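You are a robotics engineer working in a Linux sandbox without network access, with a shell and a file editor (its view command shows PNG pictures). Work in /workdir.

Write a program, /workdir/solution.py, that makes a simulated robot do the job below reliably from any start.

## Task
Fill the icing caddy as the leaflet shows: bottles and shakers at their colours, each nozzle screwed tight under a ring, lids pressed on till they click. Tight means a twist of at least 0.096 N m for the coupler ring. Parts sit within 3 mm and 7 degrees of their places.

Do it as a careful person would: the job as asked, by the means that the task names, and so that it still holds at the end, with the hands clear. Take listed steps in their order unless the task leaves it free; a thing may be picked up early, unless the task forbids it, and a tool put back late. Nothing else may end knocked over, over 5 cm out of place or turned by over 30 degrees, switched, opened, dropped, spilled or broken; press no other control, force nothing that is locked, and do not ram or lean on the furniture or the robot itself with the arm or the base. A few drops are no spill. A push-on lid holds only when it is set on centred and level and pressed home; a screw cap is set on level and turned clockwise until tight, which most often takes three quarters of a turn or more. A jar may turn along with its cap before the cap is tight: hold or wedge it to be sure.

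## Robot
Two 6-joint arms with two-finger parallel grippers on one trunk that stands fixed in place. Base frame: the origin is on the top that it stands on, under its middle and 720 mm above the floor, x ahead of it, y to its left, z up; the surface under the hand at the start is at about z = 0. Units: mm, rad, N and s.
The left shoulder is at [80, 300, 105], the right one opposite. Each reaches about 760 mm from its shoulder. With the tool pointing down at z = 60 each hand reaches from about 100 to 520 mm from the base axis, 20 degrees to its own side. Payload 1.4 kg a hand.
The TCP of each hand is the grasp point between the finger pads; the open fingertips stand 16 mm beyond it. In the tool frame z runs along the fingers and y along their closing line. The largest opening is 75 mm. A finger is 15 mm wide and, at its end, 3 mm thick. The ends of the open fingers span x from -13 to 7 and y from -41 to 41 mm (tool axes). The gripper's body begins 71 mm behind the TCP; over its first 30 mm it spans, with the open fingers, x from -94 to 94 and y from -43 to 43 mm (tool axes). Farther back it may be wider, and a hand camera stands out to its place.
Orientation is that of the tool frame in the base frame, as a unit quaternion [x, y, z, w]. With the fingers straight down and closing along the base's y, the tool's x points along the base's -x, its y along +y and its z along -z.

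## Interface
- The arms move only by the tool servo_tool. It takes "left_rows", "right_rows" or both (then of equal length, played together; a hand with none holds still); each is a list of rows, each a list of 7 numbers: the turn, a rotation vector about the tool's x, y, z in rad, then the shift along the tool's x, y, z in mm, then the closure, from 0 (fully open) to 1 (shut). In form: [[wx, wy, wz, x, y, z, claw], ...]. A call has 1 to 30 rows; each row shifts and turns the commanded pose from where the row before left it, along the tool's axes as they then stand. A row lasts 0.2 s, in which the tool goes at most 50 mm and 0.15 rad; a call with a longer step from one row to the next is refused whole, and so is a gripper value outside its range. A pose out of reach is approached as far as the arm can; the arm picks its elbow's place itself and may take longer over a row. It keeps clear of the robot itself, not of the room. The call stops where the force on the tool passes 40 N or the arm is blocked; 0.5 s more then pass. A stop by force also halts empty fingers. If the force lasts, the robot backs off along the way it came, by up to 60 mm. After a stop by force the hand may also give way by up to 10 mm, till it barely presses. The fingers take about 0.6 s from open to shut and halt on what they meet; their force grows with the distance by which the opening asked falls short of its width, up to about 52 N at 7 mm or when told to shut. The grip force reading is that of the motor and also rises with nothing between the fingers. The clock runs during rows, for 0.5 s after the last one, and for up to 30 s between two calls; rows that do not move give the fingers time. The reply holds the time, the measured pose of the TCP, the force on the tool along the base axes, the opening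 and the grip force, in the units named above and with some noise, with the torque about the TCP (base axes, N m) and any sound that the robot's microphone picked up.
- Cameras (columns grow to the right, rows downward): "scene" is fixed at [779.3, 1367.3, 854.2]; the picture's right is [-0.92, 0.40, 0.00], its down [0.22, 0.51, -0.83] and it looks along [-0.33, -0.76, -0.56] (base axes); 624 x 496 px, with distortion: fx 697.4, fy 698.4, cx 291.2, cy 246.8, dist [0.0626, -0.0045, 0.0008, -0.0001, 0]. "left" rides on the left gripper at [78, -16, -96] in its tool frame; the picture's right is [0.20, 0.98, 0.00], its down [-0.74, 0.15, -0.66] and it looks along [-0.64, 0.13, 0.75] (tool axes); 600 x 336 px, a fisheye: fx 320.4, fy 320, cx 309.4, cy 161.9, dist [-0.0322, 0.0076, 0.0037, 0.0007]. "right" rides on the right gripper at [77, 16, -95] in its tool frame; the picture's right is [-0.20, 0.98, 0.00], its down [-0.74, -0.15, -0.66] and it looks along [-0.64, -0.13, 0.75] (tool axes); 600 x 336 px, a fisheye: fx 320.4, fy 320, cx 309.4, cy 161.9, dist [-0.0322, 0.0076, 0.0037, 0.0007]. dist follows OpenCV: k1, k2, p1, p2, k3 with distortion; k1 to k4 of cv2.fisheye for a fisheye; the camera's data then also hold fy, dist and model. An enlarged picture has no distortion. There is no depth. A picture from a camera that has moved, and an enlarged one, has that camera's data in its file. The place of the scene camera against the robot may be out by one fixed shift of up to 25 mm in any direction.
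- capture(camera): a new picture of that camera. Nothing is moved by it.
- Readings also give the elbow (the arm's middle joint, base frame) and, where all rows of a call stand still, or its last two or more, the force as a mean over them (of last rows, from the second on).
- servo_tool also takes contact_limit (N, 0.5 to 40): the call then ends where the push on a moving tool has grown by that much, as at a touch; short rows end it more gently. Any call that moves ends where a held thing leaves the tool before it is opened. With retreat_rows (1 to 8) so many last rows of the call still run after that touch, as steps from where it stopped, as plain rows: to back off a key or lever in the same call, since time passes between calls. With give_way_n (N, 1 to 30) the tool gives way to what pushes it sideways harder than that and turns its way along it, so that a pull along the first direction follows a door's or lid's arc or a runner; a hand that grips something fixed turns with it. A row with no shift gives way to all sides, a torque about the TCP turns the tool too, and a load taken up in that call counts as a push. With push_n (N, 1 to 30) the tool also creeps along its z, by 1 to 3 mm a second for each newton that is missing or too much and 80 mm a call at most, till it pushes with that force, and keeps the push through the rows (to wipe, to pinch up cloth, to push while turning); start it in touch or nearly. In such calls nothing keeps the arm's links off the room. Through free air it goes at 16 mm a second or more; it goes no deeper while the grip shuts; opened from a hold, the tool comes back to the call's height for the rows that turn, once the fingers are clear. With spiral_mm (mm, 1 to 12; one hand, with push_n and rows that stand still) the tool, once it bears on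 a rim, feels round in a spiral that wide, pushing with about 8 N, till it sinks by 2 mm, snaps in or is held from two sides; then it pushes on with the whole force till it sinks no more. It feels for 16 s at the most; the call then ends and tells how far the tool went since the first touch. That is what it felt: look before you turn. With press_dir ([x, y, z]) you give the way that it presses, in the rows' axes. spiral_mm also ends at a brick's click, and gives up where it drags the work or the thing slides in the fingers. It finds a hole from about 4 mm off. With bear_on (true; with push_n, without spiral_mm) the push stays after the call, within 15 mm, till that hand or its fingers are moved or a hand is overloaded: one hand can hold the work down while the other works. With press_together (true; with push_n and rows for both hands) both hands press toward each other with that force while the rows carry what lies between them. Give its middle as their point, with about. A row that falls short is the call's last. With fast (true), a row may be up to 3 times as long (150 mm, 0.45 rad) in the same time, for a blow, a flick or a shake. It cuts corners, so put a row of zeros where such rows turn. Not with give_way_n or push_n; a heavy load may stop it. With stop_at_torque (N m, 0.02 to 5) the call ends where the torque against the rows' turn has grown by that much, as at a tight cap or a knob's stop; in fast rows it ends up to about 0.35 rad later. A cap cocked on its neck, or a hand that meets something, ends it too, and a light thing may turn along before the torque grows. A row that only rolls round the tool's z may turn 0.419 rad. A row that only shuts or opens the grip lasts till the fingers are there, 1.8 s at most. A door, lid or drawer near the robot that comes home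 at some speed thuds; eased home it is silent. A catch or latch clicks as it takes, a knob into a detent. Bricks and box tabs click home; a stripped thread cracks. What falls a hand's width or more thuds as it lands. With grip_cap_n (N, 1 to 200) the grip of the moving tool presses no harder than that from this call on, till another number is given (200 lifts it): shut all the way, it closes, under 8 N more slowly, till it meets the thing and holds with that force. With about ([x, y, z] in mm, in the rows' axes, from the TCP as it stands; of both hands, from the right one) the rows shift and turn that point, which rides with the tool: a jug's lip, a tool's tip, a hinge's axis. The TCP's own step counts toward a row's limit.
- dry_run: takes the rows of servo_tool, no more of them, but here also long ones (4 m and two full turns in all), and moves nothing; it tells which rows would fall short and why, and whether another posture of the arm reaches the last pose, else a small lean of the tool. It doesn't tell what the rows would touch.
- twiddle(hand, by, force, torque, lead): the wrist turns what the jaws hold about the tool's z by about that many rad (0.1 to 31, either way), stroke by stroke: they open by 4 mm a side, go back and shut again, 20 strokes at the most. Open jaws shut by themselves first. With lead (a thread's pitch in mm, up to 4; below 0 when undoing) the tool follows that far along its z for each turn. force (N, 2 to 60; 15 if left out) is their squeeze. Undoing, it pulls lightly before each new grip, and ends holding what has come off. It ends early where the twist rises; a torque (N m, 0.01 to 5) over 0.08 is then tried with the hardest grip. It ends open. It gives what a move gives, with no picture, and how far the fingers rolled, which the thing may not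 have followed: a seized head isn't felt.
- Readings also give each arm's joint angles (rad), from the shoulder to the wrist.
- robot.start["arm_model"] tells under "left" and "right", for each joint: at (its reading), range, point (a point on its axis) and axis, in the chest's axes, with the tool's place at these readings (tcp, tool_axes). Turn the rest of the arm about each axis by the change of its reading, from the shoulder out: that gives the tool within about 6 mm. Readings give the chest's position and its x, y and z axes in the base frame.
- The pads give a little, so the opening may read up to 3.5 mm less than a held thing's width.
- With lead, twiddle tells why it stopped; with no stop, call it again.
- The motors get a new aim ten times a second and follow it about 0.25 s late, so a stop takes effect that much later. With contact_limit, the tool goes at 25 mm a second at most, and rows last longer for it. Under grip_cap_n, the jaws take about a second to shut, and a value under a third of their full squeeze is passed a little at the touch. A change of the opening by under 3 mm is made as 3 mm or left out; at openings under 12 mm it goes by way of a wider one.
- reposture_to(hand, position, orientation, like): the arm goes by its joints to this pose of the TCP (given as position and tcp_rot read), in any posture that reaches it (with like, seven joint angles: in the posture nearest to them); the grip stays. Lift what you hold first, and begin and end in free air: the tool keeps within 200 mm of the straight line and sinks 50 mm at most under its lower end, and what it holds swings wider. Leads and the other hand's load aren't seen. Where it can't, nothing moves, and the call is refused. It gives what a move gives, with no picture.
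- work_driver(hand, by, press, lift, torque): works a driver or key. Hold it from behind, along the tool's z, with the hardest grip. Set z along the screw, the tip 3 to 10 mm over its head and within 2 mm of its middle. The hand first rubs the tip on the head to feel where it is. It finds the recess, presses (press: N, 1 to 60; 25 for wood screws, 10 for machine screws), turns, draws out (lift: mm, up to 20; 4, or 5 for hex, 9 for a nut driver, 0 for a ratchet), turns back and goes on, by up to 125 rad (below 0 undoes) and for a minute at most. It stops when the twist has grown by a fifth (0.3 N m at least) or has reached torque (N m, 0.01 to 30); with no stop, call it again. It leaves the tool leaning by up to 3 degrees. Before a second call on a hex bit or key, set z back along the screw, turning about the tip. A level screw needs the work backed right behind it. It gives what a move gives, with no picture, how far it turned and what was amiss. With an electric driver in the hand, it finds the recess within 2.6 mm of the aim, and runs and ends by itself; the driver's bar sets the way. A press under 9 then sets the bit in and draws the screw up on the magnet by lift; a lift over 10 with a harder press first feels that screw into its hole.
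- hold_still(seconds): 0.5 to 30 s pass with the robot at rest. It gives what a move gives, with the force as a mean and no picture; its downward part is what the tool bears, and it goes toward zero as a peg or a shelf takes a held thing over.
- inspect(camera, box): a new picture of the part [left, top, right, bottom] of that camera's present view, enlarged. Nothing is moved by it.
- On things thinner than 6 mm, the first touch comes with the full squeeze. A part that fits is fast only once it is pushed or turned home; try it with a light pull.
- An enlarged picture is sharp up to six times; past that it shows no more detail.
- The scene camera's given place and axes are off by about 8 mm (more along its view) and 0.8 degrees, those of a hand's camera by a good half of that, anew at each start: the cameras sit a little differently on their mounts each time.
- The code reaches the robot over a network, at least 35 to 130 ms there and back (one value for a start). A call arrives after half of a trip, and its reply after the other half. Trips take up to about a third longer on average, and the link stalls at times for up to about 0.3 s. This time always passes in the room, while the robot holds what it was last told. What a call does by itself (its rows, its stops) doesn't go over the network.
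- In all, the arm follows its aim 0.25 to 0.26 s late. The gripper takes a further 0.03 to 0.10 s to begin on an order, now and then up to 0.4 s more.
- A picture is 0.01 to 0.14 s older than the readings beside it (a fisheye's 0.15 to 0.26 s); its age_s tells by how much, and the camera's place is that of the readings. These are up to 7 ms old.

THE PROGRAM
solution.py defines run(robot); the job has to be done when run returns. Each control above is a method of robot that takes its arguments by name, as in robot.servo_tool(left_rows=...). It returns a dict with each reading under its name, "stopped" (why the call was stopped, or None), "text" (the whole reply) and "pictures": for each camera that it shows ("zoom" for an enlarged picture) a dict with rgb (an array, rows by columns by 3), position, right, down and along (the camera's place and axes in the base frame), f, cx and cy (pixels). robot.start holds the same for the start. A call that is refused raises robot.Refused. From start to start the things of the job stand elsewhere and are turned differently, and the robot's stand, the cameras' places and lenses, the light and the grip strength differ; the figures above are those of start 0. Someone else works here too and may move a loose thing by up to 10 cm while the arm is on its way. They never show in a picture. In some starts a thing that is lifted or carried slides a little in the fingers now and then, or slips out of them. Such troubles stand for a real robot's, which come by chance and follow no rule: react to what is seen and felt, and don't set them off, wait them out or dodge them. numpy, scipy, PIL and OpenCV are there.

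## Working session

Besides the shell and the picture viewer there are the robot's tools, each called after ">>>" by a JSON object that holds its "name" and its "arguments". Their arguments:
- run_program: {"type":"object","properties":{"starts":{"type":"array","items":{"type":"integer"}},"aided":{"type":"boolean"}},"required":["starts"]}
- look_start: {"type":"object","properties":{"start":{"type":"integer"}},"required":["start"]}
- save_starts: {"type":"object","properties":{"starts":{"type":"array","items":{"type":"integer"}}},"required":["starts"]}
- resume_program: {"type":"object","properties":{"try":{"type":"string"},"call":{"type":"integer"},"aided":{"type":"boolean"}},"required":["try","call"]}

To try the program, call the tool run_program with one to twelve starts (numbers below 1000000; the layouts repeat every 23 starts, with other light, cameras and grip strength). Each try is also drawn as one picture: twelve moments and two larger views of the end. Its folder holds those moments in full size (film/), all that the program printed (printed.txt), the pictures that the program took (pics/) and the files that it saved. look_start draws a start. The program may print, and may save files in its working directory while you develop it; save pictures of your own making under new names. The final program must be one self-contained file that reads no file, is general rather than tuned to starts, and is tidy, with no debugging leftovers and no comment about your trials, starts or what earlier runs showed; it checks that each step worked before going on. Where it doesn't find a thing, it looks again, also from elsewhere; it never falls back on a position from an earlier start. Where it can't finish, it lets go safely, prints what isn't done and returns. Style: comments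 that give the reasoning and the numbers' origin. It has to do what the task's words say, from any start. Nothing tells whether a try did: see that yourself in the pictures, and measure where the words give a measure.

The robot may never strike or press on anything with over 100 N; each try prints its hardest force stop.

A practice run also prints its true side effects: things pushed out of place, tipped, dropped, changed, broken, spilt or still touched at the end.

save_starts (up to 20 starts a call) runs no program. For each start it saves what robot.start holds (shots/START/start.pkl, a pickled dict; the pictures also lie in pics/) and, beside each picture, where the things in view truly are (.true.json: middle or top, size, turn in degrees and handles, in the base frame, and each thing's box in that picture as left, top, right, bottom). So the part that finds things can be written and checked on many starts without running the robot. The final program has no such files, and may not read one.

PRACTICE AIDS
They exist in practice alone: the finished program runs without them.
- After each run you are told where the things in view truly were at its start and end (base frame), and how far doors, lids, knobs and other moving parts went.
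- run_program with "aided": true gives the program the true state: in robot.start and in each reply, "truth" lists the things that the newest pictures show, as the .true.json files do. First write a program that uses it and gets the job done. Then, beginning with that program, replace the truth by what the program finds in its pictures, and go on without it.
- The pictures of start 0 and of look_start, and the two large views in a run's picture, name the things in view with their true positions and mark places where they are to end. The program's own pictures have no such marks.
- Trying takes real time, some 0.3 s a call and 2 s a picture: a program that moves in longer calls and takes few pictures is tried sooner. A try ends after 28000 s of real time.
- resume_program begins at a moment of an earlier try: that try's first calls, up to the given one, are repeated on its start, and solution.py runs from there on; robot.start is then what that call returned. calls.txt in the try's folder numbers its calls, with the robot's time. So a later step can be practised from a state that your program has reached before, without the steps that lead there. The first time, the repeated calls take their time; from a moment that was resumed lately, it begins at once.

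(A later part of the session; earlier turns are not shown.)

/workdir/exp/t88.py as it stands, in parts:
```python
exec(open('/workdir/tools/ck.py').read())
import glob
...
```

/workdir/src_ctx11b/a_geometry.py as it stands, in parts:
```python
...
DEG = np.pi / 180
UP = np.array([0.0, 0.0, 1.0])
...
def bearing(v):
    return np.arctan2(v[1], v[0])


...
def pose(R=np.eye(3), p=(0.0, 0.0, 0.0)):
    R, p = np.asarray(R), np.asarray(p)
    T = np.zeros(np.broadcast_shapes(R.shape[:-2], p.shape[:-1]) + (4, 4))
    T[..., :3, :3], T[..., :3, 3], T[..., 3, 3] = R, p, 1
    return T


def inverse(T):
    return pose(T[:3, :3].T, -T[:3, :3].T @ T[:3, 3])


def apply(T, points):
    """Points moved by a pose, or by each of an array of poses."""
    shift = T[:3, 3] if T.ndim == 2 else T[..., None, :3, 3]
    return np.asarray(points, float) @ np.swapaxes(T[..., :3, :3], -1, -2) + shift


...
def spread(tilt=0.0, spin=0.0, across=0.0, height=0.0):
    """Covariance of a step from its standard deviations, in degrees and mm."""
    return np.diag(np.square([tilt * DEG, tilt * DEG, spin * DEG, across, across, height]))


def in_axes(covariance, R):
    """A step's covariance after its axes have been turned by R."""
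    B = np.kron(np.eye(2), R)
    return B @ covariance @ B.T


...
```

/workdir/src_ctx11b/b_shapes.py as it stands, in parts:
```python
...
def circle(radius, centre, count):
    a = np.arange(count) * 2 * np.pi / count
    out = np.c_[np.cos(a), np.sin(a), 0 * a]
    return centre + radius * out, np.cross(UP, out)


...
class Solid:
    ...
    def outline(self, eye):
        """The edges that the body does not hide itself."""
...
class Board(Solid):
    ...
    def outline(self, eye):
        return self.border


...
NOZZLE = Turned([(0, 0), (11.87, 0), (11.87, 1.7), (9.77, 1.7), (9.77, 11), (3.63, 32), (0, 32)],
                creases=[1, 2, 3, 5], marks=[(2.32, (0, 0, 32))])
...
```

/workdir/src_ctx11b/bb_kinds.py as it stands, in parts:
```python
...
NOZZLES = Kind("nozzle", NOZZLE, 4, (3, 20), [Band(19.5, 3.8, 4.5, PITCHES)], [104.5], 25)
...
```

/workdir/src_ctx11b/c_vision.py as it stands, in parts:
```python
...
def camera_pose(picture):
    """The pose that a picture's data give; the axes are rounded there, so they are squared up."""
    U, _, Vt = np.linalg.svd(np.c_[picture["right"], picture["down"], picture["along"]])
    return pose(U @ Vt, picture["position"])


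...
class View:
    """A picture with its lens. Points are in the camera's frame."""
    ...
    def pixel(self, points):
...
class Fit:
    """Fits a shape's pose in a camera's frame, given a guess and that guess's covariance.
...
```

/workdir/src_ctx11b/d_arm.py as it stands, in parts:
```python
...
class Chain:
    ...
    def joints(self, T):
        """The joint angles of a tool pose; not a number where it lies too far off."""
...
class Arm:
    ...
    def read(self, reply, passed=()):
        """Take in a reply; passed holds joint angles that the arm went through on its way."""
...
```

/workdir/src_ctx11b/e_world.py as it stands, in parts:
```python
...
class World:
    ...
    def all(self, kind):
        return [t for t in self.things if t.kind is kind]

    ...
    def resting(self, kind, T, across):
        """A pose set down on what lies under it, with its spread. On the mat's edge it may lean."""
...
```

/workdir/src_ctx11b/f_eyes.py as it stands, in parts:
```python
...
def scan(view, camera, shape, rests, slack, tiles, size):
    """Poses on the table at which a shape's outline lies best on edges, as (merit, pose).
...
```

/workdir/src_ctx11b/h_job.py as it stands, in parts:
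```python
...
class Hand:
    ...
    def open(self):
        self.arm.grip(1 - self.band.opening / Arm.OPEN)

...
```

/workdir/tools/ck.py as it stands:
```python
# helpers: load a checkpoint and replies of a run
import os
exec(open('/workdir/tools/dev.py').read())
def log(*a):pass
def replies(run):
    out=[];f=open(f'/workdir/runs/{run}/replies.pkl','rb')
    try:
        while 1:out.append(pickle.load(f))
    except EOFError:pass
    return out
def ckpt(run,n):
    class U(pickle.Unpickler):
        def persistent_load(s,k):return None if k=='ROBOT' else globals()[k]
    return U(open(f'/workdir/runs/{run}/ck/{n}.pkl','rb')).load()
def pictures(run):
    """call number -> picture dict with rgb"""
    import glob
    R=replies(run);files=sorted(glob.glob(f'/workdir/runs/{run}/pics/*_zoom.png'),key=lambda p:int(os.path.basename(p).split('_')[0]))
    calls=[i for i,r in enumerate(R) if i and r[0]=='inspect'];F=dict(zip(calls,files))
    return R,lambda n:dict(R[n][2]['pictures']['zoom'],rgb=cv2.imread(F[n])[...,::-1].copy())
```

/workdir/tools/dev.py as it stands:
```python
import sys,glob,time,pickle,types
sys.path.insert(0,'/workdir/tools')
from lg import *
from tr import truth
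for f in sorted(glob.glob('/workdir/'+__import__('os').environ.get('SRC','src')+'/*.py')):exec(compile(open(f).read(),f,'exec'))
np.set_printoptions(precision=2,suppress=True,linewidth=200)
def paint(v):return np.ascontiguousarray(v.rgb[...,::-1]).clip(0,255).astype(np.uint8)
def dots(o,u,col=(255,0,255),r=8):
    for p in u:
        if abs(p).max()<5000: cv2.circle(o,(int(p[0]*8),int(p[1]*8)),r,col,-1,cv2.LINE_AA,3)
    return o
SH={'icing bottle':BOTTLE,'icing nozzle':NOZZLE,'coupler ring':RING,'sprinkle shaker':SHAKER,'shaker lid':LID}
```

```bash
cd /workdir && cat src/c_vision.py
```

```text
# ---------------------------------------------------------------------------------------------
# Pictures, and the fit of a shape's edges to a picture
# ---------------------------------------------------------------------------------------------
def camera_pose(picture):
    """The pose that a picture's data give; the axes are rounded there, so they are squared up."""
    U, _, Vt = np.linalg.svd(np.c_[picture["right"], picture["down"], picture["along"]])
    return pose(U @ Vt, picture["position"])


def disc(radius):
    return cv2.getStructuringElement(cv2.MORPH_ELLIPSE, (2 * radius + 1,) * 2)


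def all_round(support, ways):
    """The mean of an outline's support, which is low unless its edges show in every direction.
    So a long straight edge, which suits one side of any shape, earns little."""
    groups = np.equal.outer(ways // 2, range(4)).astype(np.float32)
    counts = groups.sum(0)
    means = support @ groups / np.maximum(counts, 1)
    return np.exp(np.log(means + 0.05) @ np.sqrt(counts) / np.sqrt(counts).sum()) - 0.05


class View:
    """A picture with its lens. Points are in the camera's frame."""

    def __init__(self, picture, scale=1.0):
        self.model, self.dist = picture.get("model"), picture.get("dist")
        self.rgb = picture["rgb"].astype(np.float32)
        self.f = np.array([picture["f"], picture.get("fy", picture["f"])], float)
        self.centre = np.array([picture["cx"], picture["cy"]], float)
        self.size = np.array(self.rgb.shape[1::-1])
        if scale < 0.95:
            size = np.round(self.size * scale).astype(int)
            self.rgb = cv2.resize(self.rgb, tuple(size), interpolation=cv2.INTER_AREA)
            self.f = self.f * size / self.size
            self.centre = (self.centre + 0.5) * size / self.size - 0.5
            self.size = size
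        # Logarithmic brightness makes an edge in the shade count like one in the light.
        self.image = cv2.GaussianBlur(100 * np.log(self.rgb + 40), (0, 0), 0.8)
        self.maps = {}

    def pixel(self, points):
        x, y, z = np.moveaxis(points, -1, 0)
        k = self.dist
        if self.model == "fisheye":
            r = np.maximum(np.hypot(x, y), 1e-9)
            angle = np.arctan2(r, z)
            a = np.minimum(angle, 1.3) ** 2
            gain = angle / r * (1 + a * (k[0] + a * (k[1] + a * (k[2] + a * k[3]))))
        else:
            gain = 1 / np.maximum(z, 1e-3)
            if self.model:  # the tangential terms come to less than half a pixel
                a = np.minimum((x * x + y * y) * gain * gain, 2)
                gain = gain * (1 + a * (k[0] + a * (k[1] + a * k[4])))
        return np.stack([x * gain, y * gain], -1) * self.f + self.centre

    def meets(self, camera, pixel, height):
        """Where the ray through a pixel of an enlarged picture comes down to a height."""
        ray = camera[:3, :3] @ unit(np.r_[(pixel - self.centre) / self.f, 1])
        return camera[:3, 3] + ray * (height - camera[2, 3]) / min(ray[2], -0.1)

    def outline(self, shape, T):
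        """A shape's outline at the pose T: points, their pixels, and the normals there."""
        points, tangents = shape.outline(inverse(T)[:3, 3])
        points, tangents = apply(T, points), tangents @ T[:3, :3].T
        keep = np.abs((tangents * unit(points)).sum(1)) < 0.93  # not where seen end on
        points, tangents = points[keep], tangents[keep]
        pixels = self.pixel(points)
        return points, pixels, unit(self.pixel(points + 0.05 * tangents) - pixels)[:, ::-1] * [-1, 1]

    def holds(self, pixels, border=3):
        return ((pixels > border) & (pixels < self.size - 1 - border)).all(-1)

    def sample(self, layer, pixels):
        grid = pixels.astype(np.float32).reshape(-1, pixels.shape[-2], 2)
        values = cv2.remap(layer, grid, None, cv2.INTER_LINEAR, borderMode=cv2.BORDER_REPLICATE)
        return values.reshape(pixels.shape[:-1] + layer.shape[2:])

    def edge_maps(self, slack):
        """For 8 directions, how surely (0 to 1) such an edge lies within slack pixels."""
        if not self.maps:
            gx, gy = cv2.Sobel(self.image, -1, 1, 0) / 8, cv2.Sobel(self.image, -1, 0, 1) / 8
            xx, xy, yy = (cv2.transform(a, np.ones((1, 3))) for a in (gx * gx, gx * gy, gy * gy))
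            power = xx + yy + 1e-6
            # Shadows and highlights have wide slopes; only a narrow crest of slope is an edge.
            crest = cv2.morphologyEx(np.sqrt(power), cv2.MORPH_TOPHAT, disc(2))
            # Most of a picture is plain, so a low quantile of the slope measures the grain.
            self.faint = max(0.8, 2.2 * np.sqrt(np.quantile(power[::3, ::3], 0.35)))
            self.sure = crest ** 2 / (crest ** 2 + np.float32(self.faint) ** 2)
            twice_cos, twice_sin = (xx - yy) / power, 2 * xy / power
            along = [np.maximum(twice_cos * c + twice_sin * s, 0)
                     for c, s, _ in np.float32([heading(k * np.pi / 4) for k in range(8)])]
            self.maps[0] = np.stack([a * a * a * self.sure for a in along])
        if slack not in self.maps:
            self.maps[slack] = np.stack([
                cv2.blur(cv2.dilate(m, disc(slack - 1)), (2 * slack + 1,) * 2) if slack > 1 else
                cv2.GaussianBlur(m, (3, 3), 0) for m in self.maps[0]])
        return self.maps[slack]

    def blot(self, pixels):
        """Forget the edges within three pixels of these."""
        hit = np.zeros(self.size[::-1], np.uint8)
        hit[tuple(np.round(pixels[self.holds(pixels, 0), ::-1]).astype(int).T)] = 1
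        self.maps = {0: self.edge_maps(0) * (1 - cv2.dilate(hit, disc(3)))}

    @staticmethod
    def way(normals):
        return np.round(np.arctan2(normals[:, 1], normals[:, 0]) * 8 / np.pi).astype(int) % 8

    def support(self, pixels, normals, slack):
        """The edge maps' values at pixels, each for the direction of its normal."""
        way = self.way(normals)
        at = np.clip(np.round(pixels).astype(int), 0, self.size - 1)
        return self.edge_maps(slack).take((way * self.size[1] + at[..., 1]) * self.size[0] + at[..., 0])

    def seek(self, pixels, normals, reach):
        """Offset along each normal of the likeliest edge within reach, and its weight."""
        self.edge_maps(0)
        offsets = np.arange(-reach - 1, reach + 1.01, 0.5)
        line = pixels[:, None] + offsets[:, None] * normals[:, None]
        along = (normals[:, ::-1] * [1, -1])[:, None]
        profile = sum(self.sample(self.image, line + d * along) for d in (-2, 0, 2)) / 3
        slope, offsets = norm(profile[:, 2:] - profile[:, :-2]), offsets[1:-1]
        before, here, after = slope[:, :-2], slope[:, 1:-1], slope[:, 2:]
        sure = self.sample(self.sure, line[:, 2:-2])
        merit = ((here >= before) & (here > after)) * sure * here ** 0.25 \
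            * np.exp(-0.5 * (offsets[1:-1] / reach) ** 2)
        best = np.arange(len(pixels)), merit.argmax(1)
        a, b, c = before[best], here[best], after[best]
        offset = offsets[1:-1][best[1]] + 0.25 * (a - c) / np.minimum(a - 2 * b + c, -1e-6)
        found = merit[best] > 0
        return offset * found, found * sure[best]


class Fit:
    """Fits a shape's pose in a camera's frame, given a guess and that guess's covariance.

    hidden(points) tells which points other things cover. Afterwards: pose, score (0 to 1, the
    share of the outline in view that lies on edges), shown (the share that is in view), and the
    measurement in information form (information, pull) about the guess.
    """

    GRID = 3000  # the most poses that the coarse search tries

    def __init__(self, view, shape, guess, covariance, hidden=None, tries=4):
        self.view, self.shape, self.guess, self.hidden = view, shape, guess, hidden
        values, vectors = np.linalg.eigh(covariance)
        self.root = vectors * np.sqrt(np.maximum(values, 1e-14))
        self.pose, self.score, self.shown, self.merit = guess, 0.0, 0.0, -1.0
        for start in self.search(tries):
            self.refine(start)

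    def outline(self, T):
        points, pixels, normals = self.view.outline(self.shape, T)
        keep = self.view.holds(pixels)
        if self.hidden and keep.any():
            keep[keep] = ~self.hidden(points[keep])
        return points[keep], normals[keep], keep.sum() / max(len(keep), 1)

    def flow(self, T, points):
        """The points' pixels, and how these move with a step of the pose."""
        pixels = self.view.pixel(points)
        shift = np.stack([self.view.pixel(points + 0.01 * e) - pixels for e in np.eye(3)], -1) * 100
        return pixels, np.concatenate([np.cross((points - T[:3, 3])[:, None], shift), shift], -1)

    def search(self, tries):
        """The best distinct poses within three standard deviations, from coarse to fine."""
        points, normals, _ = self.outline(self.guess)
        if len(points) < 12:
            return []
        points, normals = (a[::1 + len(points) // 110] for a in (points, normals))
        pixels, flow = self.flow(self.guess, points)
        across = np.einsum("ni,nij->nj", normals, flow @ self.root) / np.sqrt(len(points))
        _, sigmas, ways = np.linalg.svd(across, full_matrices=False)  # pixels per deviation
        flow = (flow @ self.root @ ways.T).reshape(-1, 6).T
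        sigmas = np.maximum(sigmas, 1e-6)
        for slack in (1, 2, 3, 5, 8, 12, 18, 27):
            counts = np.floor(3 * sigmas / (1.3 * slack) + 0.3)
            if np.prod(2 * counts + 1) < 2 * self.GRID:
                break
        z = np.array(list(itertools.product(*(np.arange(-n, n + 1) for n in counts))))
        z = z * 1.3 * slack / sigmas
        z = z[norm(z) < 3.6]
        scatter = np.random.default_rng(0).normal(size=(40, 6)) * np.arange(40).clip(0, 1)[:, None]
        for slack in [s for s in (27, 18, 12, 8, 5, 3, 2, 1) if s <= slack]:
            moved = pixels + (z @ flow).reshape(len(z), -1, 2)
            merit = self.view.support(moved, normals, slack).mean(1) * (1 - 0.008 * norm(z) ** 2)
            best = []
            while len(best) < (tries if slack == 1 else 30) and merit.max() > 0:
                best.append(z[merit.argmax()])
                merit[norm((z - best[-1]) * sigmas) < max(slack, 2)] = 0
            if not best:
                return []
            z = (np.array(best)[:, None] + scatter * np.minimum(0.4 * slack / sigmas, 0.6))
            z = z.reshape(-1, 6)
        return [b @ ways for b in best]

    def refine(self, z):
        """Pull the outline onto the nearest edges, with a reach that shrinks to two pixels."""
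        T = stepped(self.guess, self.root @ z)
        for reach in (5, 3, 2, 2):
            if reach > 2:
                points, normals, shown = self.outline(T)
                if len(points) < 12:
                    return
                on_body = apply(inverse(T), points)
            pixels, flow = self.flow(T, apply(T, on_body))
            offset, sure = self.view.seek(pixels, normals, reach)
            J = np.einsum("ni,nij->nj", normals, flow)
            change = np.zeros(6)
            for _ in range(3):
                miss = offset - J @ self.root @ change
                # Neighbouring points err alike: all count as at most 60 points good to a pixel.
                weight = sure / (1 + (3 * miss / reach) ** 2) * min(1, 60 / len(points))
                H, g = J.T @ (J * weight[:, None]), J.T @ (weight * offset)
                change = np.linalg.solve(self.root.T @ H @ self.root + np.eye(6),
                                         self.root.T @ g - z)
            before, z = self.root @ z, z + change
            T = stepped(self.guess, self.root @ z)
        on_edge = self.view.support(pixels + offset[:, None] * normals, normals, 0)
        score = all_round(on_edge * np.exp(-0.5 * miss ** 2), self.view.way(normals))
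        merit = score * shown ** 0.25 * (1 - 0.006 * z @ z)
        if merit > self.merit:
            self.pose, self.score, self.shown, self.merit = T, score, shown, merit
            self.information, self.pull = H, g + H @ before
```

```bash
cd /workdir && export OPENBLAS_NUM_THREADS=1 && cat > exp/t90.py <<'EOF'
exec(open('/workdir/tools/ck.py').read())
import sys
run='042_start1003';R,pic=pictures(run)
# pictures that hold the nozzle
tiles=[]
for i,r in enumerate(R):
    if i and r[0]=='inspect' and 448<i<810:
        p=r[2]['pictures']['zoom'];T=camera_pose(p);c=apply(inverse(T),np.array([159.,203,8]))
        if c[2]<50:continue
        u=c[:2]/c[2]*p['f']+[p['cx'],p['cy']]
        if (u>40).all() and (u<2*p['cx']-40).all():
            im=pic(i)['rgb'];h=int(60*p['f']/c[2]);
            M=np.float32([[100/h,0,100-u[0]*100/h],[0,100/h,100-u[1]*100/h]])
            t=cv2.warpAffine(im,M,(200,200),flags=cv2.INTER_AREA)[...,::-1].copy()
            cv2.putText(t,'%d d%d %.1f'%(i,c[2],p['f']/c[2]),(2,12),0,.45,(255,255,255));tiles.append(t)
print(len(tiles))
while len(tiles)%7:tiles.append(tiles[0]*0)
cv2.imwrite('v/a.png',np.vstack([np.hstack(tiles[i:i+7]) for i in range(0,min(len(tiles),35),7)]))
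EOF
timeout 300 python3 exp/t90.py
```

```text
16
```

View /workdir/v/a.png

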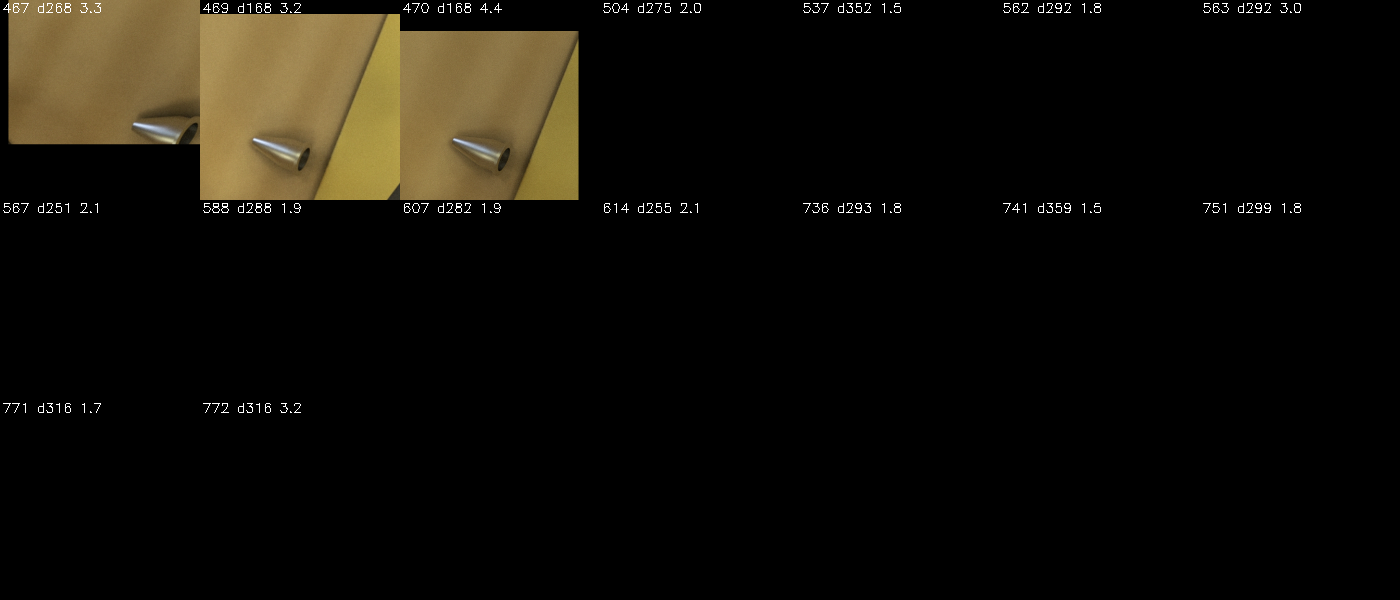

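```bash
cd /workdir && export OPENBLAS_NUM_THREADS=1 && cat > exp/t90.py <<'EOF'
exec(open('/workdir/tools/ck.py').read())
import sys
run='042_start1003';R,pic=pictures(run)
# pictures that hold the nozzle
tiles=[]
for i,r in enumerate(R):
    if i and r[0]=='inspect' and i<810:
        p=r[2]['pictures']['zoom'];T=camera_pose(p);c=apply(inverse(T),np.array([159.,203,8]))
        if c[2]<50:continue
        u=c[:2]/c[2]*p['f']+[p['cx'],p['cy']]
        if (u>0).all() and (u<600).all():
            try:im=pic(i)['rgb']
            except Exception as e:print(i,'none');continue
            if (u>im.shape[1::-1]).any():continue
            h=int(75*p['f']/c[2]);
            M=np.float32([[100/h,0,100-u[0]*100/h],[0,100/h,100-u[1]*100/h]])
            t=cv2.warpAffine(im,M,(200,200),flags=cv2.INTER_AREA)[...,::-1].copy()
            cv2.putText(t,'%d d%d %.1f'%(i,c[2],p['f']/c[2]),(2,12),0,.45,(255,255,255));tiles.append(t)
print(len(tiles),im.shape)
while len(tiles)%7:tiles.append(tiles[0]*0)
cv2.imwrite('v/a.png',np.vstack([np.hstack(tiles[i:i+7]) for i in range(0,min(len(tiles),42),7)]))
EOF
timeout 300 python3 exp/t90.py; cat src/b_shapes.py | sed -n 1,150p
```

```text
64 (600, 600, 3)
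# ---------------------------------------------------------------------------------------------
# Shapes. Each has its foot at the origin and gives its signed distance, and its outline as seen
# from an eye (points with tangents).
# ---------------------------------------------------------------------------------------------
def line(a, b, pitch=2.0):
    a, b = np.asarray(a, float), np.asarray(b, float)
    count = max(1, round(norm(b - a) / pitch))
    along = (np.arange(count)[:, None] + 0.5) / count
    return a + along * (b - a), np.tile(unit(b - a), (count, 1))


def circle(radius, centre, count):
    a = np.arange(count) * 2 * np.pi / count
    out = np.c_[np.cos(a), np.sin(a), 0 * a]
    return centre + radius * out, np.cross(UP, out)


def joined(edges):
    return tuple(np.concatenate(part) for part in zip(*edges))


class Solid:
    @property
    def size(self):
        """The radius of a ball round the shape's middle that holds it."""
        return np.hypot(self.radius, self.height / 2)

    def outline(self, eye):
        """The edges that the body does not hide itself."""
        points, tangents = self.edges(eye)
        way = np.geomspace(1, self.height + self.radius, 20)[:, None]
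        sight = points[:, None] + unit(eye - points)[:, None] * way
        free = self.distance(sight).min(1) > -0.25
        return points[free], tangents[free]


class Turned(Solid):
    """A body of revolution. The profile (r, z) runs outward along the foot, up, and inward.

    Rims show where they stand against the background; those named as creases show all round,
    and so do the painted marks (circles as radius and centre).
    """

    CELL = 0.2  # mm between the entries of the distance table

    def __init__(self, profile, creases=(), marks=()):
        self.profile = profile = np.array(profile, float)
        self.radius, self.height = profile.max(0)
        sides = unit(np.roll(profile, -1, 0) - profile)
        normals = sides[:, ::-1] * [1, -1]
        self.walls = [(a, b, n) for a, b, n in zip(profile, profile[1:], normals)
                      if n[0] > 0.3 and norm(b - a) > 3]
        rims = []
        for i, (r, z) in enumerate(profile):
            if r > 0:
                points, tangents = circle(r, UP * z, int(16 + 2 * r))
                out = np.cross(tangents, UP)
                faces = np.stack([out * n[0] + UP * n[1] for n in (normals[i - 1], normals[i])], 1)
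                rims.append((points, tangents, faces, np.full(len(points), i in creases)))
        for r, centre in marks:
            points, tangents = circle(r, np.array(centre), int(4 + 3 * r))
            rims.append((points, tangents, np.tile(UP, (len(points), 2, 1)),
                         np.ones(len(points), bool)))
        self.rims = joined(rims)
        self.skin = self.rims[0]
        r, z = np.meshgrid(np.arange(0, self.radius + 4, self.CELL),
                           np.arange(-4, self.height + 4, self.CELL), indexing="ij")
        across_axis = np.where(profile * [1, 0] + [0, 1] == 0, -20, profile)
        self.table = polygon_distance(np.stack([r, z], -1), across_axis)

    def distance(self, points):
        at = np.stack([np.hypot(points[..., 0], points[..., 1]), points[..., 2] + 4], -1) / self.CELL
        cell = np.clip(np.round(at), 0, np.array(self.table.shape) - 1).astype(int)
        beyond = np.maximum(norm(at - cell) - 1, 0) * self.CELL
        return self.table[cell[..., 0], cell[..., 1]] + beyond

    def edges(self, eye):
        points, tangents, faces, crease = self.rims
        facing = np.einsum("nki,ni->nk", faces, eye - points) > 0
        shows = (facing[:, 0] != facing[:, 1]) | (crease & facing[:, 0])
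        edges = [(points[shows], tangents[shows])]
        for a, b, n in self.walls:  # a cone's two lines that the sight grazes
            cosine = (a[0] - n[1] / n[0] * (eye[2] - a[1])) / max(np.hypot(*eye[:2]), 1e-6)
            for side in (-1, 1) if abs(cosine) < 1 else ():
                out = heading(bearing(eye) + side * np.arccos(cosine))
                edges.append(line(out * a[0] + UP * a[1], out * b[0] + UP * b[1]))
        return joined(edges)


class Bottle(Solid):
    """A square body with rounded edges under a turned neck."""

    def __init__(self, width, shoulder, rounding, neck):
        self.neck, self.rounding, self.middle = neck, rounding, UP * shoulder / 2
        self.core = np.array([width, width, shoulder]) / 2 - rounding
        self.radius, self.height = norm(self.core[:2]) + rounding, neck.height
        self.skin = np.vstack([neck.skin] + [rectangle(UP * z, (width / 2,) * 2, 4)[0]
                                             for z in np.linspace(0, shoulder, 4)])

    def distance(self, points):
        return np.minimum(box_distance(points - self.middle, self.core) - self.rounding,
                          self.neck.distance(points))

    def edges(self, eye):
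        edges = [self.neck.edges(eye)]
        for axis, *signs in itertools.product(range(3), (-1, 1), (-1, 1)):
            way, quadrant = np.eye(3)[axis], np.insert(signs, axis, 0)
            middle = self.middle + quadrant * self.core
            out = unit(np.cross(way, eye - middle))
            out *= np.sign(out @ quadrant)
            if (out * quadrant).min() >= 0:  # the sight grazes this rounded edge
                middle = middle + self.rounding * out
                edges.append(line(middle - way * self.core, middle + way * self.core, 3))
        return joined(edges)


def rectangle(centre, half, pitch):
    corners = np.add(centre, np.array([[1, 1, 0], [-1, 1, 0], [-1, -1, 0], [1, -1, 0]]) * [*half, 0])
    return joined([line(a, b, pitch) for a, b in zip(corners, np.roll(corners, -1, 0))])


class Board(Solid):
    """A flat slab of which the upper face's border shows."""

    def __init__(self, length, width, height):
        self.half = np.array([length, width, height]) / 2
        self.radius, self.height = norm(self.half[:2]), height
        self.border = rectangle(UP * height, self.half[:2], 7)

    def distance(self, points):
        return box_distance(points - UP * self.half, self.half)

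    def outline(self, eye):
        return self.border


class Caddy(Board):
    """The block with a row of square pockets and a row of round ones, each above its label."""

    def __init__(self):
        super().__init__(260.0, 132.0, 28.0)
        self.floor, self.square, self.round = 6.0, 21.0, 17.0  # the pockets' floor and half widths
        self.squares = np.array([[x, 34, self.height] for x in (-96, -32, 32, 96)])
        self.rounds = np.array([[x, -30, self.height] for x in (-64, 0, 64)])
        self.labels = np.vstack([self.squares - [0, 30.5, 0], self.rounds - [0, 26.4, 0]])
        self.border = joined([self.border]
                             + [rectangle(p, (self.square,) * 2, 5) for p in self.squares]
                             + [circle(self.round, p, 22) for p in self.rounds]
                             + [rectangle(p, (17.15, 5.55), 4) for p in self.labels])
```

View /workdir/v/a.png

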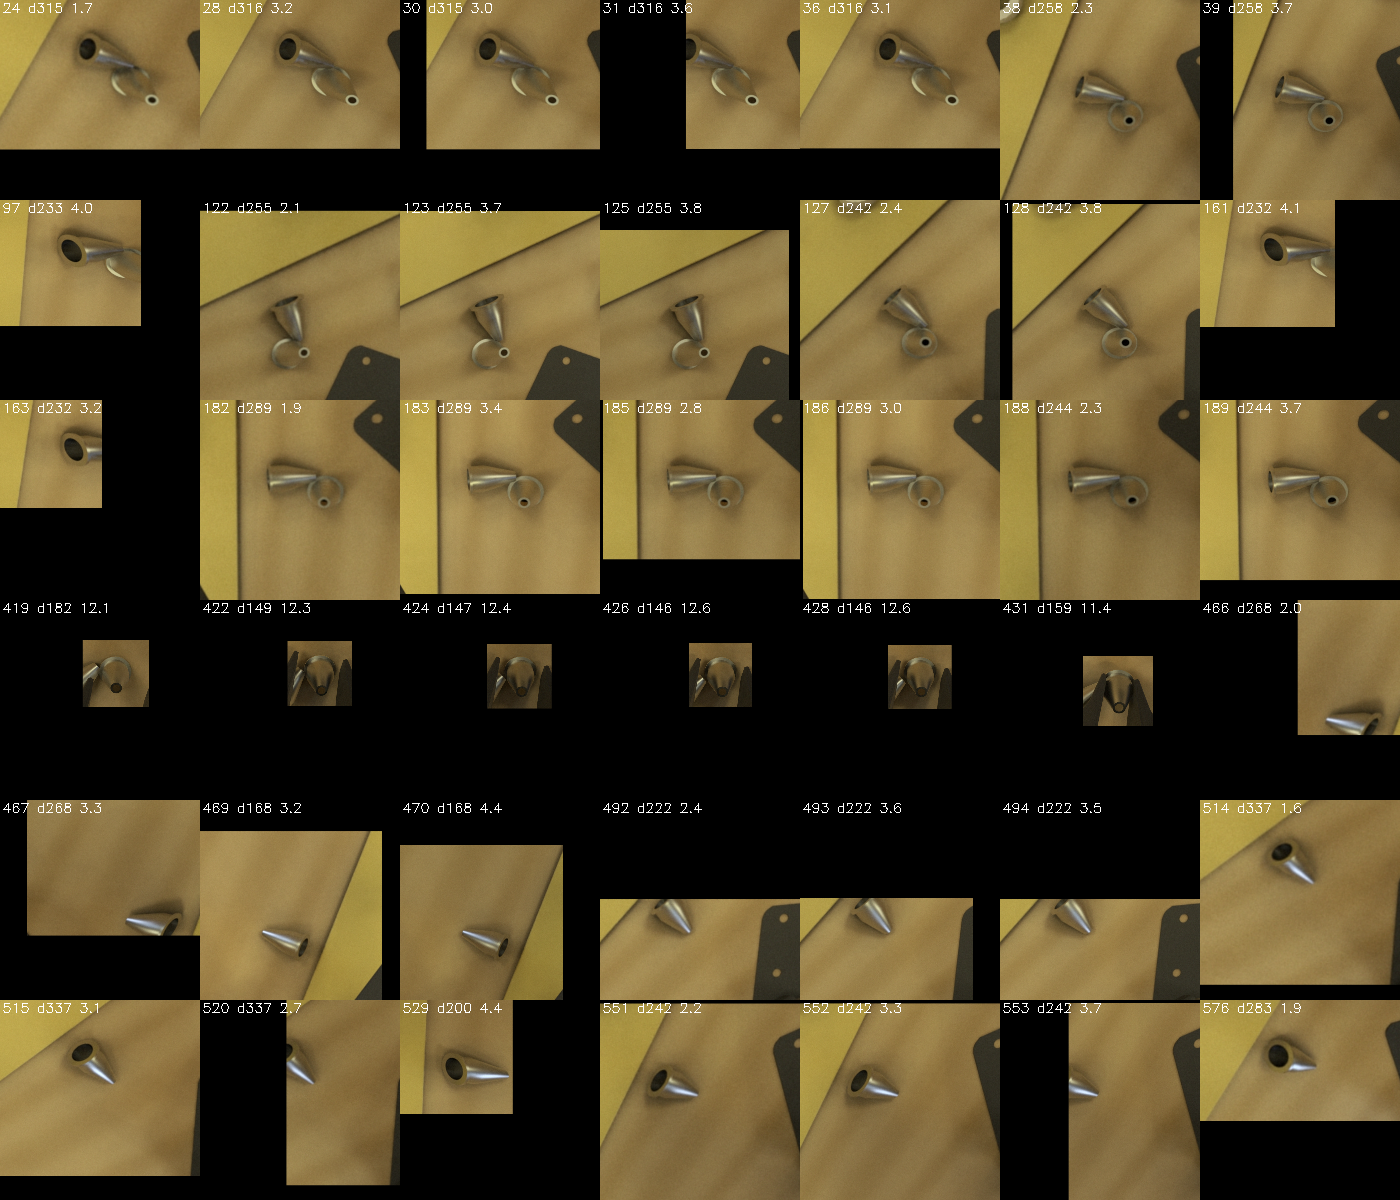

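```bash
cd /workdir && sed -n 150,221p src/b_shapes.py; grep -E "^(515|529|552|39|123|128|183|189|28|577|470) +guess nozzle" runs/042_start1003/log.txt | head -50
```

```text
    def distance(self, points):
        plan = points[..., None, :2]
        wall = np.minimum(np.abs(plan - self.squares[:, :2]).max(-1).min(-1) - self.square,
                          norm(plan - self.rounds[:, :2]).min(-1) - self.round)
        return np.maximum(super().distance(points), -np.maximum(wall, self.floor - points[..., 2]))


class Gripper(Solid):
    """The gripper in the tool's frame, as measured in the cameras' pictures."""

    TIP, FRONT = 16.0, 6.9  # the fingertips' z; the x of the fingers' straight side
    radius, height = 95.0, -90.0  # a ball round fingers and body, as for the other shapes
    # Corners of a finger, with y counted outward from the opening, and the edges that show.
    CORNERS = np.array([[6.77, 2.55, 16], [6.92, 7.25, -11.24], [6.6, 24.94, -53],
                        [-5.82, -0.18, 16], [-53.76, 2.24, -39], [6.23, 0.07, 16]])
    EDGES = ((0, 1), (1, 2), (3, 4), (5, 3))

    def __init__(self, opening):
        self.opening = opening

    @staticmethod
    def thickness(z):
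        return np.interp(z, [-53, -11.2, 16], [25, 7.25, 2.55])

    @staticmethod
    def back(z):
        return np.interp(z, [-52, -40, 16], [-88, -65, -5.8])

    def distance(self, points):
        x, y, z = np.moveaxis(points, -1, 0)
        y = np.abs(y) - self.opening / 2
        finger = np.max([-y, y - self.thickness(z), x - self.FRONT, 0.75 * (self.back(z) - x),
                         z - self.TIP, -75 - z], 0)
        return np.minimum(finger, box_distance(points - [-41, 0, -85], [50, 44, 16]))

    def outline(self, eye):
        edges = []
        for side, (i, j) in itertools.product((-1, 1), self.EDGES):
            a, b = (self.CORNERS[[i, j]] + [0, self.opening / 2, 0]) * [1, side, 1]
            edges.append(line(a + 0.08 * (b - a), b - 0.12 * (b - a), 2.5))
        return joined(edges)

    def balls(self, camera):
        """Balls (x, y, z, radius) that stand for the hand; the fingers are a skin of points."""
        balls = []
        for z in (16, 11, 5, -2, -11, -20, -30, -40, -51):
            across = np.linspace(self.back(z), self.FRONT, int(2 - self.back(z) / 6.5))
            skin = [(x, self.thickness(z)) for x in across] + [(x, 0) for x in across[[0, -1]]]
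            balls += [(x, side * (y + self.opening / 2), z, 0) for x, y in skin for side in (-1, 1)]
        balls += itertools.product(np.linspace(-80, -2, 5), (-32, -11, 11, 32), [-81], [13])
        balls += [(-44, 0, z, 31) for z in (-110, -135)]  # the roll motor
        lens = camera + [10, 0, -3]
        balls += [(*p, 7) for p in np.linspace([-16, 0, -118], lens, 8)] + [(*lens, 16)]
        return np.array(balls, float)


# The parts, with their sizes as measured in close pictures (their outer sizes are round numbers).
BOTTLE = Bottle(40, 62, 3.7, Turned(
    [(0, 62), (12.3, 62), (12.3, 77.5), (7.9, 77.5), (7.9, 84.5), (6.35, 86), (0, 86)],
    creases=[1], marks=[(5, (0, 0, 86))]))
NOZZLE = Turned([(0, 0), (11.87, 0), (11.87, 1.7), (9.77, 1.7), (9.77, 11), (3.63, 32), (0, 32)],
                creases=[1, 2, 3, 5], marks=[(2.32, (0, 0, 32))])
RING = Turned([(13, 0), (17.05, 0), (17.05, 15), (10.45, 15), (10.45, 11), (13, 11)],
              creases=[1, 2, 3])
SHAKER = Turned([(0, 0), (14.9, 0), (16, 1.1), (16, 42.7), (14.9, 43.8), (14, 43.8), (14, 49.6),
                 (11.6, 52), (0, 52)], creases=[5], marks=[(11.6, (0, 0, 52))])
LID = Turned([(0, 0), (17.25, 0), (17.25, 11.6), (15.85, 13), (0, 13)], creases=[1],
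             marks=[(1.65, UP * 13 + 7.2 * (k > 0) * heading(k * np.pi / 4)) for k in range(9)])
CADDY = Caddy()
MAT = Board(780, 300, 6)
PLATE = Board(72, 200, 14)  # under an arm's column
28     guess nozzle 0 0.18 1.00 [64. 59. 47.]
28     guess nozzle 104 0.26 1.00 [67. 59. 44.]
28     guess nozzle 104 0.26 1.00 [67. 59. 44.]
39     guess nozzle 0 0.59 1.00 [71. 61. 37.]
39     guess nozzle 104 0.32 1.00 [64. 60. 47.]
39     guess nozzle 104 0.33 1.00 [64. 60. 47.]
123     guess nozzle 104 0.31 0.95 [64. 60. 48.]
123     guess nozzle 102 0.25 0.95 [64. 60. 48.]
128     guess nozzle 103 0.24 0.96 [64. 61. 47.]
128     guess nozzle 103 0.26 1.00 [64. 61. 47.]
128     guess nozzle 0 0.10 1.00 [67. 60. 42.]
183     guess nozzle 103 0.42 1.00 [63. 60. 49.]
183     guess nozzle 103 0.42 1.00 [63. 60. 49.]
189     guess nozzle 103 0.36 1.00 [63. 60. 48.]
189     guess nozzle 103 0.37 1.00 [63. 60. 48.]
470     guess nozzle 102 0.25 1.00 [60. 58. 55.]
470     guess nozzle 104 0.11 1.00 [73. 59. 34.]
470     guess nozzle 0 0.10 1.00 [67. 60. 44.]
515     guess nozzle 0 0.17 1.00 [55. 57. 60.]
515     guess nozzle 103 0.16 1.00 [61. 59. 53.]
515     guess nozzle 104 0.15 1.00 [56. 58. 60.]
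529     guess nozzle 0 0.13 1.00 [59. 58. 55.]
529     guess nozzle 104 0.10 1.00 [73. 59. 33.]
529     guess nozzle 104 0.09 1.00 [68. 62. 40.]
552     guess nozzle 104 0.26 1.00 [55. 57. 62.]
552     guess nozzle 0 0.15 1.00 [61. 59. 52.]
552     guess nozzle 103 0.14 1.00 [73. 60. 34.]
577     guess nozzle 105 0.33 1.00 [68. 59. 44.]
577     guess nozzle 105 0.35 1.00 [68. 59. 44.]
577     guess nozzle 0 0.12 1.00 [53. 57. 62.]
```

```bash
cd /workdir && cat src/e_world.py
```

```text
# ---------------------------------------------------------------------------------------------
# What is where: one Kalman filter for the arm's errors, the camera's mount and all the things
# ---------------------------------------------------------------------------------------------
class Thing:
    """Something with a pose in its parent's frame (the base frame if it has none)."""

    def __init__(self, shape, index):
        self.shape, self.index = shape, index
        self.parent, self.local = None, np.eye(4)
        self.kind = None
        self.unlike = []  # for each time that its colour was seen, how far that lay from each label's


class World:
    """The tool truly lies some degrees off its reading. That is put down to the joints: each has
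    an offset, bends under its load, has play, and a slack that changes as the arm moves on.
    The first 24 states are these, the next the whole arm's tilt and the shift by which its motors
    are nudged; then come six for the camera and for each thing, as a step of its pose."""

    JOINTS, SLACK, TILT, SHIFT = slice(24), slice(18, 24), slice(24, 26), slice(26, 29)
    USUAL = np.array([0, 0.44, 1.34, 1.37, 0, 0])  # a posture with the tool down, straight ahead
    # Expected values and spreads in degrees (per N m for the bending), from views of the caddy.
    EXPECTED = np.r_[[0] * 6, [0, 0.05, 0.15, 0.8, 1.5, 0], [0.17, 0.04, 0, 0.24, 0.22, 0.37],
                     [0] * 6, 0, -0.8] * DEG
    SPREADS = np.r_[[0.5, 1.5, 1.5, 2.5, 2.5, 2.5], [0, 0.1, 0.15, 0.6, 0.8, 0],
                    [0.06, 0.05, 0.05, 0.1, 0.1, 0.15], [0.12, 0.14, 0.16, 0.22, 0.2, 0.25],
                    0.3, 0.9] * DEG

    def __init__(self, arm, start):
        self.arm, self.chain, self.things = arm, Chain(arm.side), []
        # The shift undoes, but for some millimetres, what the rest does to the TCP straight ahead.
        mix = np.vstack([np.eye(len(self.EXPECTED)), -self.effects(self.USUAL, np.zeros(6))[3:]])
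        self.errors, self.P = mix @ self.EXPECTED, mix * self.SPREADS ** 2 @ mix.T
        self.P[self.SHIFT, self.SHIFT] += 3 ** 2 * np.eye(3)
        arm.on_move = self.moved
        self.hand = Thing(Gripper(arm.opening), None)
        model = start["arm_model"][arm.side]
        U, _, Vt = np.linalg.svd(np.transpose(model["tool_axes"]))
        tool = pose(U @ Vt, model["tcp"] + UP * self.chain.base)
        self.given_mount = inverse(tool) @ camera_pose(start["pictures"][arm.side])
        # The task's figures for how a hand's camera sits on its mount.
        self.camera = self.add(None, self.given_mount, spread(0.35, 0.35, 4.5, 4.5), self.hand)
        self.things.clear()
        self.caddy = self.mat = self.held = None
        self.lost = None  # where a part was last known that has gone missing
        self.correct(np.zeros(len(self.P)))

    def add(self, shape, local, covariance, parent=None):
        taken = [t.index.start for t in self.things]
        start = next(i for i in itertools.count(self.SHIFT.stop + 6 * bool(shape), 6) if i not in taken)
        self.P = np.pad(self.P, (0, max(start + 6 - len(self.P), 0)))
        thing = Thing(shape, slice(start, start + 6))
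        self.things.append(thing)
        self.put(thing, local, covariance, parent)
        return thing

    def put(self, thing, local, covariance, parent=None):
        """Forget what was known of a thing's pose, and give it this one."""
        thing.parent, thing.local = parent, local
        self.P[thing.index] = self.P[:, thing.index] = 0
        self.P[thing.index, thing.index] = covariance

    def lose(self, thing):
        """Strike a part off, with all that sits on it, and note where to seek it."""
        for child in [t for t in self.things if t.parent is thing]:
            self.lose(child)
        self.lost = self.middle(thing) * [1, 1, 0]
        self.things.remove(thing)
        if thing is self.held:
            self.held = None

    def loosen(self, thing, covariance):
        self.P[thing.index, thing.index] += covariance

    def all(self, kind):
        return [t for t in self.things if t.kind is kind]

    def loose(self, kind=None):
        return [t for t in self.things if t.kind and not t.parent and kind in (None, t.kind)]

    def resting(self, kind, T, across):
        """A pose set down on what lies under it, with its spread. On the mat's edge it may lean."""
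        under = apply(inverse(self.mat.local) @ T, kind.shape.skin)
        outside = box_distance(under[:, :2], MAT.half[:2])[under[:, 2] < under[:, 2].min() + 7]
        edge = outside.min() < across and outside.max() > -across
        floor = MAT.height * (0.5 if edge else outside.min() < 0)
        tilt = 9 if edge else 0.3 if lean(T) < 0.7 else 1
        return (shifted(T, UP * (floor - under[:, 2].min())),
                spread(tilt, 10, across, 2 if edge else 0.3))

    def moved(self, travel, play_taken_up):
        """The slack is a new one after about half a radian of travel, or where play changes sides."""
        keep = np.exp(-travel / 0.5 - 0.1 * play_taken_up)
        self.errors[self.SLACK] *= keep
        self.P[self.SLACK] *= keep[:, None]
        self.P[:, self.SLACK] *= keep
        self.slacken(1 - keep ** 2)

    def slacken(self, share):
        """Doubt the slack by this share of its usual variance more."""
        self.P[self.SLACK, self.SLACK] += np.diag(share * self.SPREADS[self.SLACK] ** 2)

    def error_terms(self, q, play):
        return np.hstack([np.eye(6), np.diag(self.chain.load(q)), -np.diag(play), np.eye(6)])

    def true_joints(self, q, play=None):
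        play = self.arm.play if play is None else play
        return q + self.error_terms(q, play) @ self.errors[self.JOINTS]

    def motor_joints(self, true, play=None):
        """The motors' angles at which the joints truly have these."""
        return 2 * true - self.true_joints(true, play)

    def leeways(self, true):
        """How far each joint could still turn; negative where there is no such posture. Commands
        end with the range, and the joints' stops lie 0.04 beyond it. The nudge grows fast as the
        elbow straightens, and is only well known while it is under half of the elbow's bend."""
        leeways = np.nan_to_num(self.chain.leeways(true) + 0.04, nan=-1.0)
        near = leeways.min(-1) > -0.5
        q = true[near] - self.true_joints(self.USUAL, np.zeros(6)) + self.USUAL
        reading = self.arm.reading_at(q)
        left = self.chain.leeways(reading)
        left[:, 2] = np.minimum(left[:, 2],
                                (reading[:, 2] - Chain.CROOK) / 2 - np.abs(q - reading)[:, 2])
        leeways[near] = np.minimum(leeways[near], left)
        return leeways

    def leeway(self, true):
        return self.leeways(true).min(-1)

    def pose(self, thing):
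        if thing is self.hand:
            return self.chain.tool(self.true_joints(self.arm.q))
        return self.pose(thing.parent) @ thing.local if thing.parent else thing.local

    def middle(self, thing):
        return apply(self.pose(thing), UP * thing.shape.height / 2)

    def effects(self, q, play):
        """The tool's step for each of the joints' errors, and for the tilt."""
        axes = np.eye(3)[:2]
        tilting = np.c_[axes, np.cross(axes, self.chain.tool(q)[:3, 3] - self.chain.base)].T
        return np.hstack([self.chain.motion(q) @ self.error_terms(q, play), tilting])

    def sensitivity(self, thing):
        """The step of a thing's pose in the base frame for a change of each state."""
        J = np.zeros((6, len(self.P)))
        if thing is self.hand:
            arm, true = self.arm, self.true_joints(self.arm.q)
            J[:, :self.TILT.stop] = self.effects(true, arm.play)
            J[:, self.SHIFT] = self.chain.motion(true) @ arm.chain.nudges(arm.reading)
            return J
        R = np.eye(3)
        if thing.parent:
            R, J = self.pose(thing.parent)[:3, :3], self.sensitivity(thing.parent)
            J[3:] += np.cross(J[:3].T, R @ thing.local[:3, 3]).T
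        J[:, thing.index] += np.kron(np.eye(2), R)
        return J

    def relative(self, thing, to):
        """A thing's pose in another's frame, and how it depends on the states."""
        A, B, JA, JB = self.pose(to), self.pose(thing), self.sensitivity(to), self.sensitivity(thing)
        JA[3:] += np.cross(JA[:3].T, B[:3, 3] - A[:3, 3]).T
        return inverse(A) @ B, np.kron(np.eye(2), A[:3, :3].T) @ (JB - JA)

    def correct(self, change):
        self.errors += change[:len(self.errors)]
        self.chain.tilt = rotation([*self.errors[self.TILT], 0])
        self.arm.shift = self.errors[self.SHIFT]
        for thing in self.things + [self.camera]:
            thing.local = stepped(thing.local, change[thing.index])

    def update(self, thing, to, guess, information, pull):
        """Take in a measurement of a relative pose, given in information form about a guess."""
        done = np.zeros(len(self.P))
        for _ in range(2):
            T, J = self.relative(thing, to)
            gain = self.P @ J.T @ np.linalg.inv(np.eye(6) + information @ J @ self.P @ J.T)
            change = gain @ (pull - information @ (step_between(guess, T) - J @ done))
            self.correct(change - done)
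            done = change
        self.P -= gain @ information @ J @ self.P
        self.P = (self.P + self.P.T) / 2

    def cover(self, but):
        """A test of which points in the camera's frame lie behind things other than these."""
        camera = self.pose(self.camera)
        self.hand.shape.opening = self.arm.opening
        others = [(t.shape, inverse(camera) @ self.pose(t))
                  for t in self.things + [self.hand] if t not in but]

        def hidden(points):
            length, rays, covered = norm(points), unit(points), np.zeros(len(points), bool)
            for shape, T in others:
                middle, size = apply(T, UP * shape.height / 2), shape.size
                along = rays @ middle
                near = (middle @ middle - along ** 2 < (size + 2) ** 2) & (along - size < length - 2)
                if near.any():
                    end = np.minimum(along + size, length - 2)[near, None]
                    at = end - (end - along[near, None] + size) * np.linspace(0, 1, 26) ** 1.5
                    gap = shape.distance(apply(inverse(T), rays[near, None] * at[..., None]))
                    # A margin for the other's own edge, but none where the two things touch.
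                    margin = np.minimum(0.2 * (length[near, None] - at) - 0.8, 1.5)
                    covered[near] |= (gap < margin).any(1)
            return covered
        return hidden

    def fit(self, view, thing, tries=3):
        guess, J = self.relative(thing, self.camera)
        return Fit(view, thing.shape, guess, J @ self.P @ J.T + self.noise(thing, guess),
                   self.cover([thing]), tries)

    @staticmethod
    def noise(thing, T):
        """What no fit gets below: a shape's size is known to some 0.1 mm, and so its distance."""
        size = thing.shape.radius
        middle = apply(T, UP * thing.shape.height / 2)
        floor = spread(0.06 + 6 / size, 0.06 + 6 / size, 0.15, norm(middle) * (0.001 + 0.08 / size))
        if thing.shape is MAT:  # its edges are soft, and only a part of them is in any one view
            floor = spread(1, 0.5, 3, 8)
        return in_axes(floor, turn_onto(UP, unit(middle)))

    def accept(self, thing, fit):
        soften = np.linalg.inv(np.eye(6) + fit.information @ self.noise(thing, fit.guess))
        self.update(thing, self.camera, fit.guess, soften @ fit.information, soften @ fit.pull)
```

```bash
cd /workdir && export OPENBLAS_NUM_THREADS=1 && cat > exp/t91.py <<'EOF'
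exec(open('/workdir/tools/ck.py').read())
import sys
run='042_start1003';R,pic=pictures(run)
j=ckpt(run,448);W=j.world
tiles=[]
for i in (470,515,529,552,577,183):
    p=pic(i);im=p['rgb']
    W.arm.reading=W.arm.chain.joints(camera_pose(p)@inverse(W.given_mount))
    cam=W.pose(W.camera);v=View(p);co=View(p,.45)
    mark=np.array([159.,203,8]) if i>440 else np.array([145.,202,8]);at=apply(inverse(cam),mark);size=int(1.7*NOZZLE.size*co.f[0]/at[2])
    best=scan(co,cam,NOZZLE,NOZZLES.fallen[0],2+size//100,[co.pixel(at)],size)
    fits=[Fit(v,NOZZLE,inverse(cam)@W.resting(NOZZLES,T,2)[0],in_axes(W.resting(NOZZLES,T,2)[1]+spread(.5,0,0,3),cam[:3,:3].T),None,2) for m,T in best]
    print(i,[(round(float(m),2),int(bearing(T[:3,2])/DEG),round(float(f.score),2)) for (m,T),f in zip(best,fits)])
    f=max(fits,key=lambda f:f.score)
    u=v.pixel(apply(f.pose,UP*14));h=30*p['f']/at[2];s=200/h
    M=np.float32([[s,0,200-u[0]*s],[0,s,200-u[1]*s]])
    t=cv2.warpAffine(im,M,(400,400),flags=cv2.INTER_CUBIC)[...,::-1].copy()
    e=cv2.warpAffine((v.sure*255).astype(np.uint8),M,(400,400))[...,None].repeat(3,2)
    for q in v.pixel(f.outline(f.pose)[0]):
        for o in (t,e):cv2.circle(o,tuple(((q-u)*s+200).astype(int)),1,(255,0,255),-1)
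    tiles+=[t,e]
cv2.imwrite('v/a.png',np.vstack([np.hstack(tiles[i:i+4]) for i in range(0,12,4)]))
EOF
timeout 300 python3 exp/t91.py
```

```text
470 [(0.36, 135, 0.26), (0.3, 29, 0.1), (0.27, 14, 0.1), (0.26, 45, 0.1), (0.25, 150, 0.2), (0.24, 119, 0.17), (0.24, -75, 0.14), (0.24, -90, 0.12)]
515 [(0.43, 135, 0.12), (0.31, 150, 0.22), (0.31, 119, 0.16), (0.31, -105, 0.14), (0.29, -14, 0.19), (0.28, 0, 0.09), (0.28, -30, 0.13), (0.27, 14, 0.09)]
529 [(0.46, 135, 0.35), (0.33, 119, 0.35), (0.31, 150, 0.35), (0.26, -59, 0.08), (0.25, 0, 0.12), (0.25, 45, 0.1), (0.23, -14, 0.13), (0.22, 105, 0.11)]
552 [(0.43, 135, 0.27), (0.33, 14, 0.14), (0.31, -30, 0.17), (0.29, -120, 0.1), (0.29, -14, 0.1), (0.29, 119, 0.19), (0.29, 29, 0.13), (0.27, 150, 0.14)]
577 [(0.57, 135, 0.33), (0.4, 150, 0.34), (0.38, 119, 0.33), (0.33, 90, 0.18), (0.32, 75, 0.17), (0.31, 105, 0.25), (0.29, 165, 0.13), (0.29, -105, 0.11)]
183 [(0.42, 135, 0.43), (0.34, 150, 0.42), (0.32, 119, 0.15), (0.31, -45, 0.16), (0.29, -59, 0.15), (0.28, -105, 0.11), (0.28, 45, 0.13), (0.28, -30, 0.16)]
```

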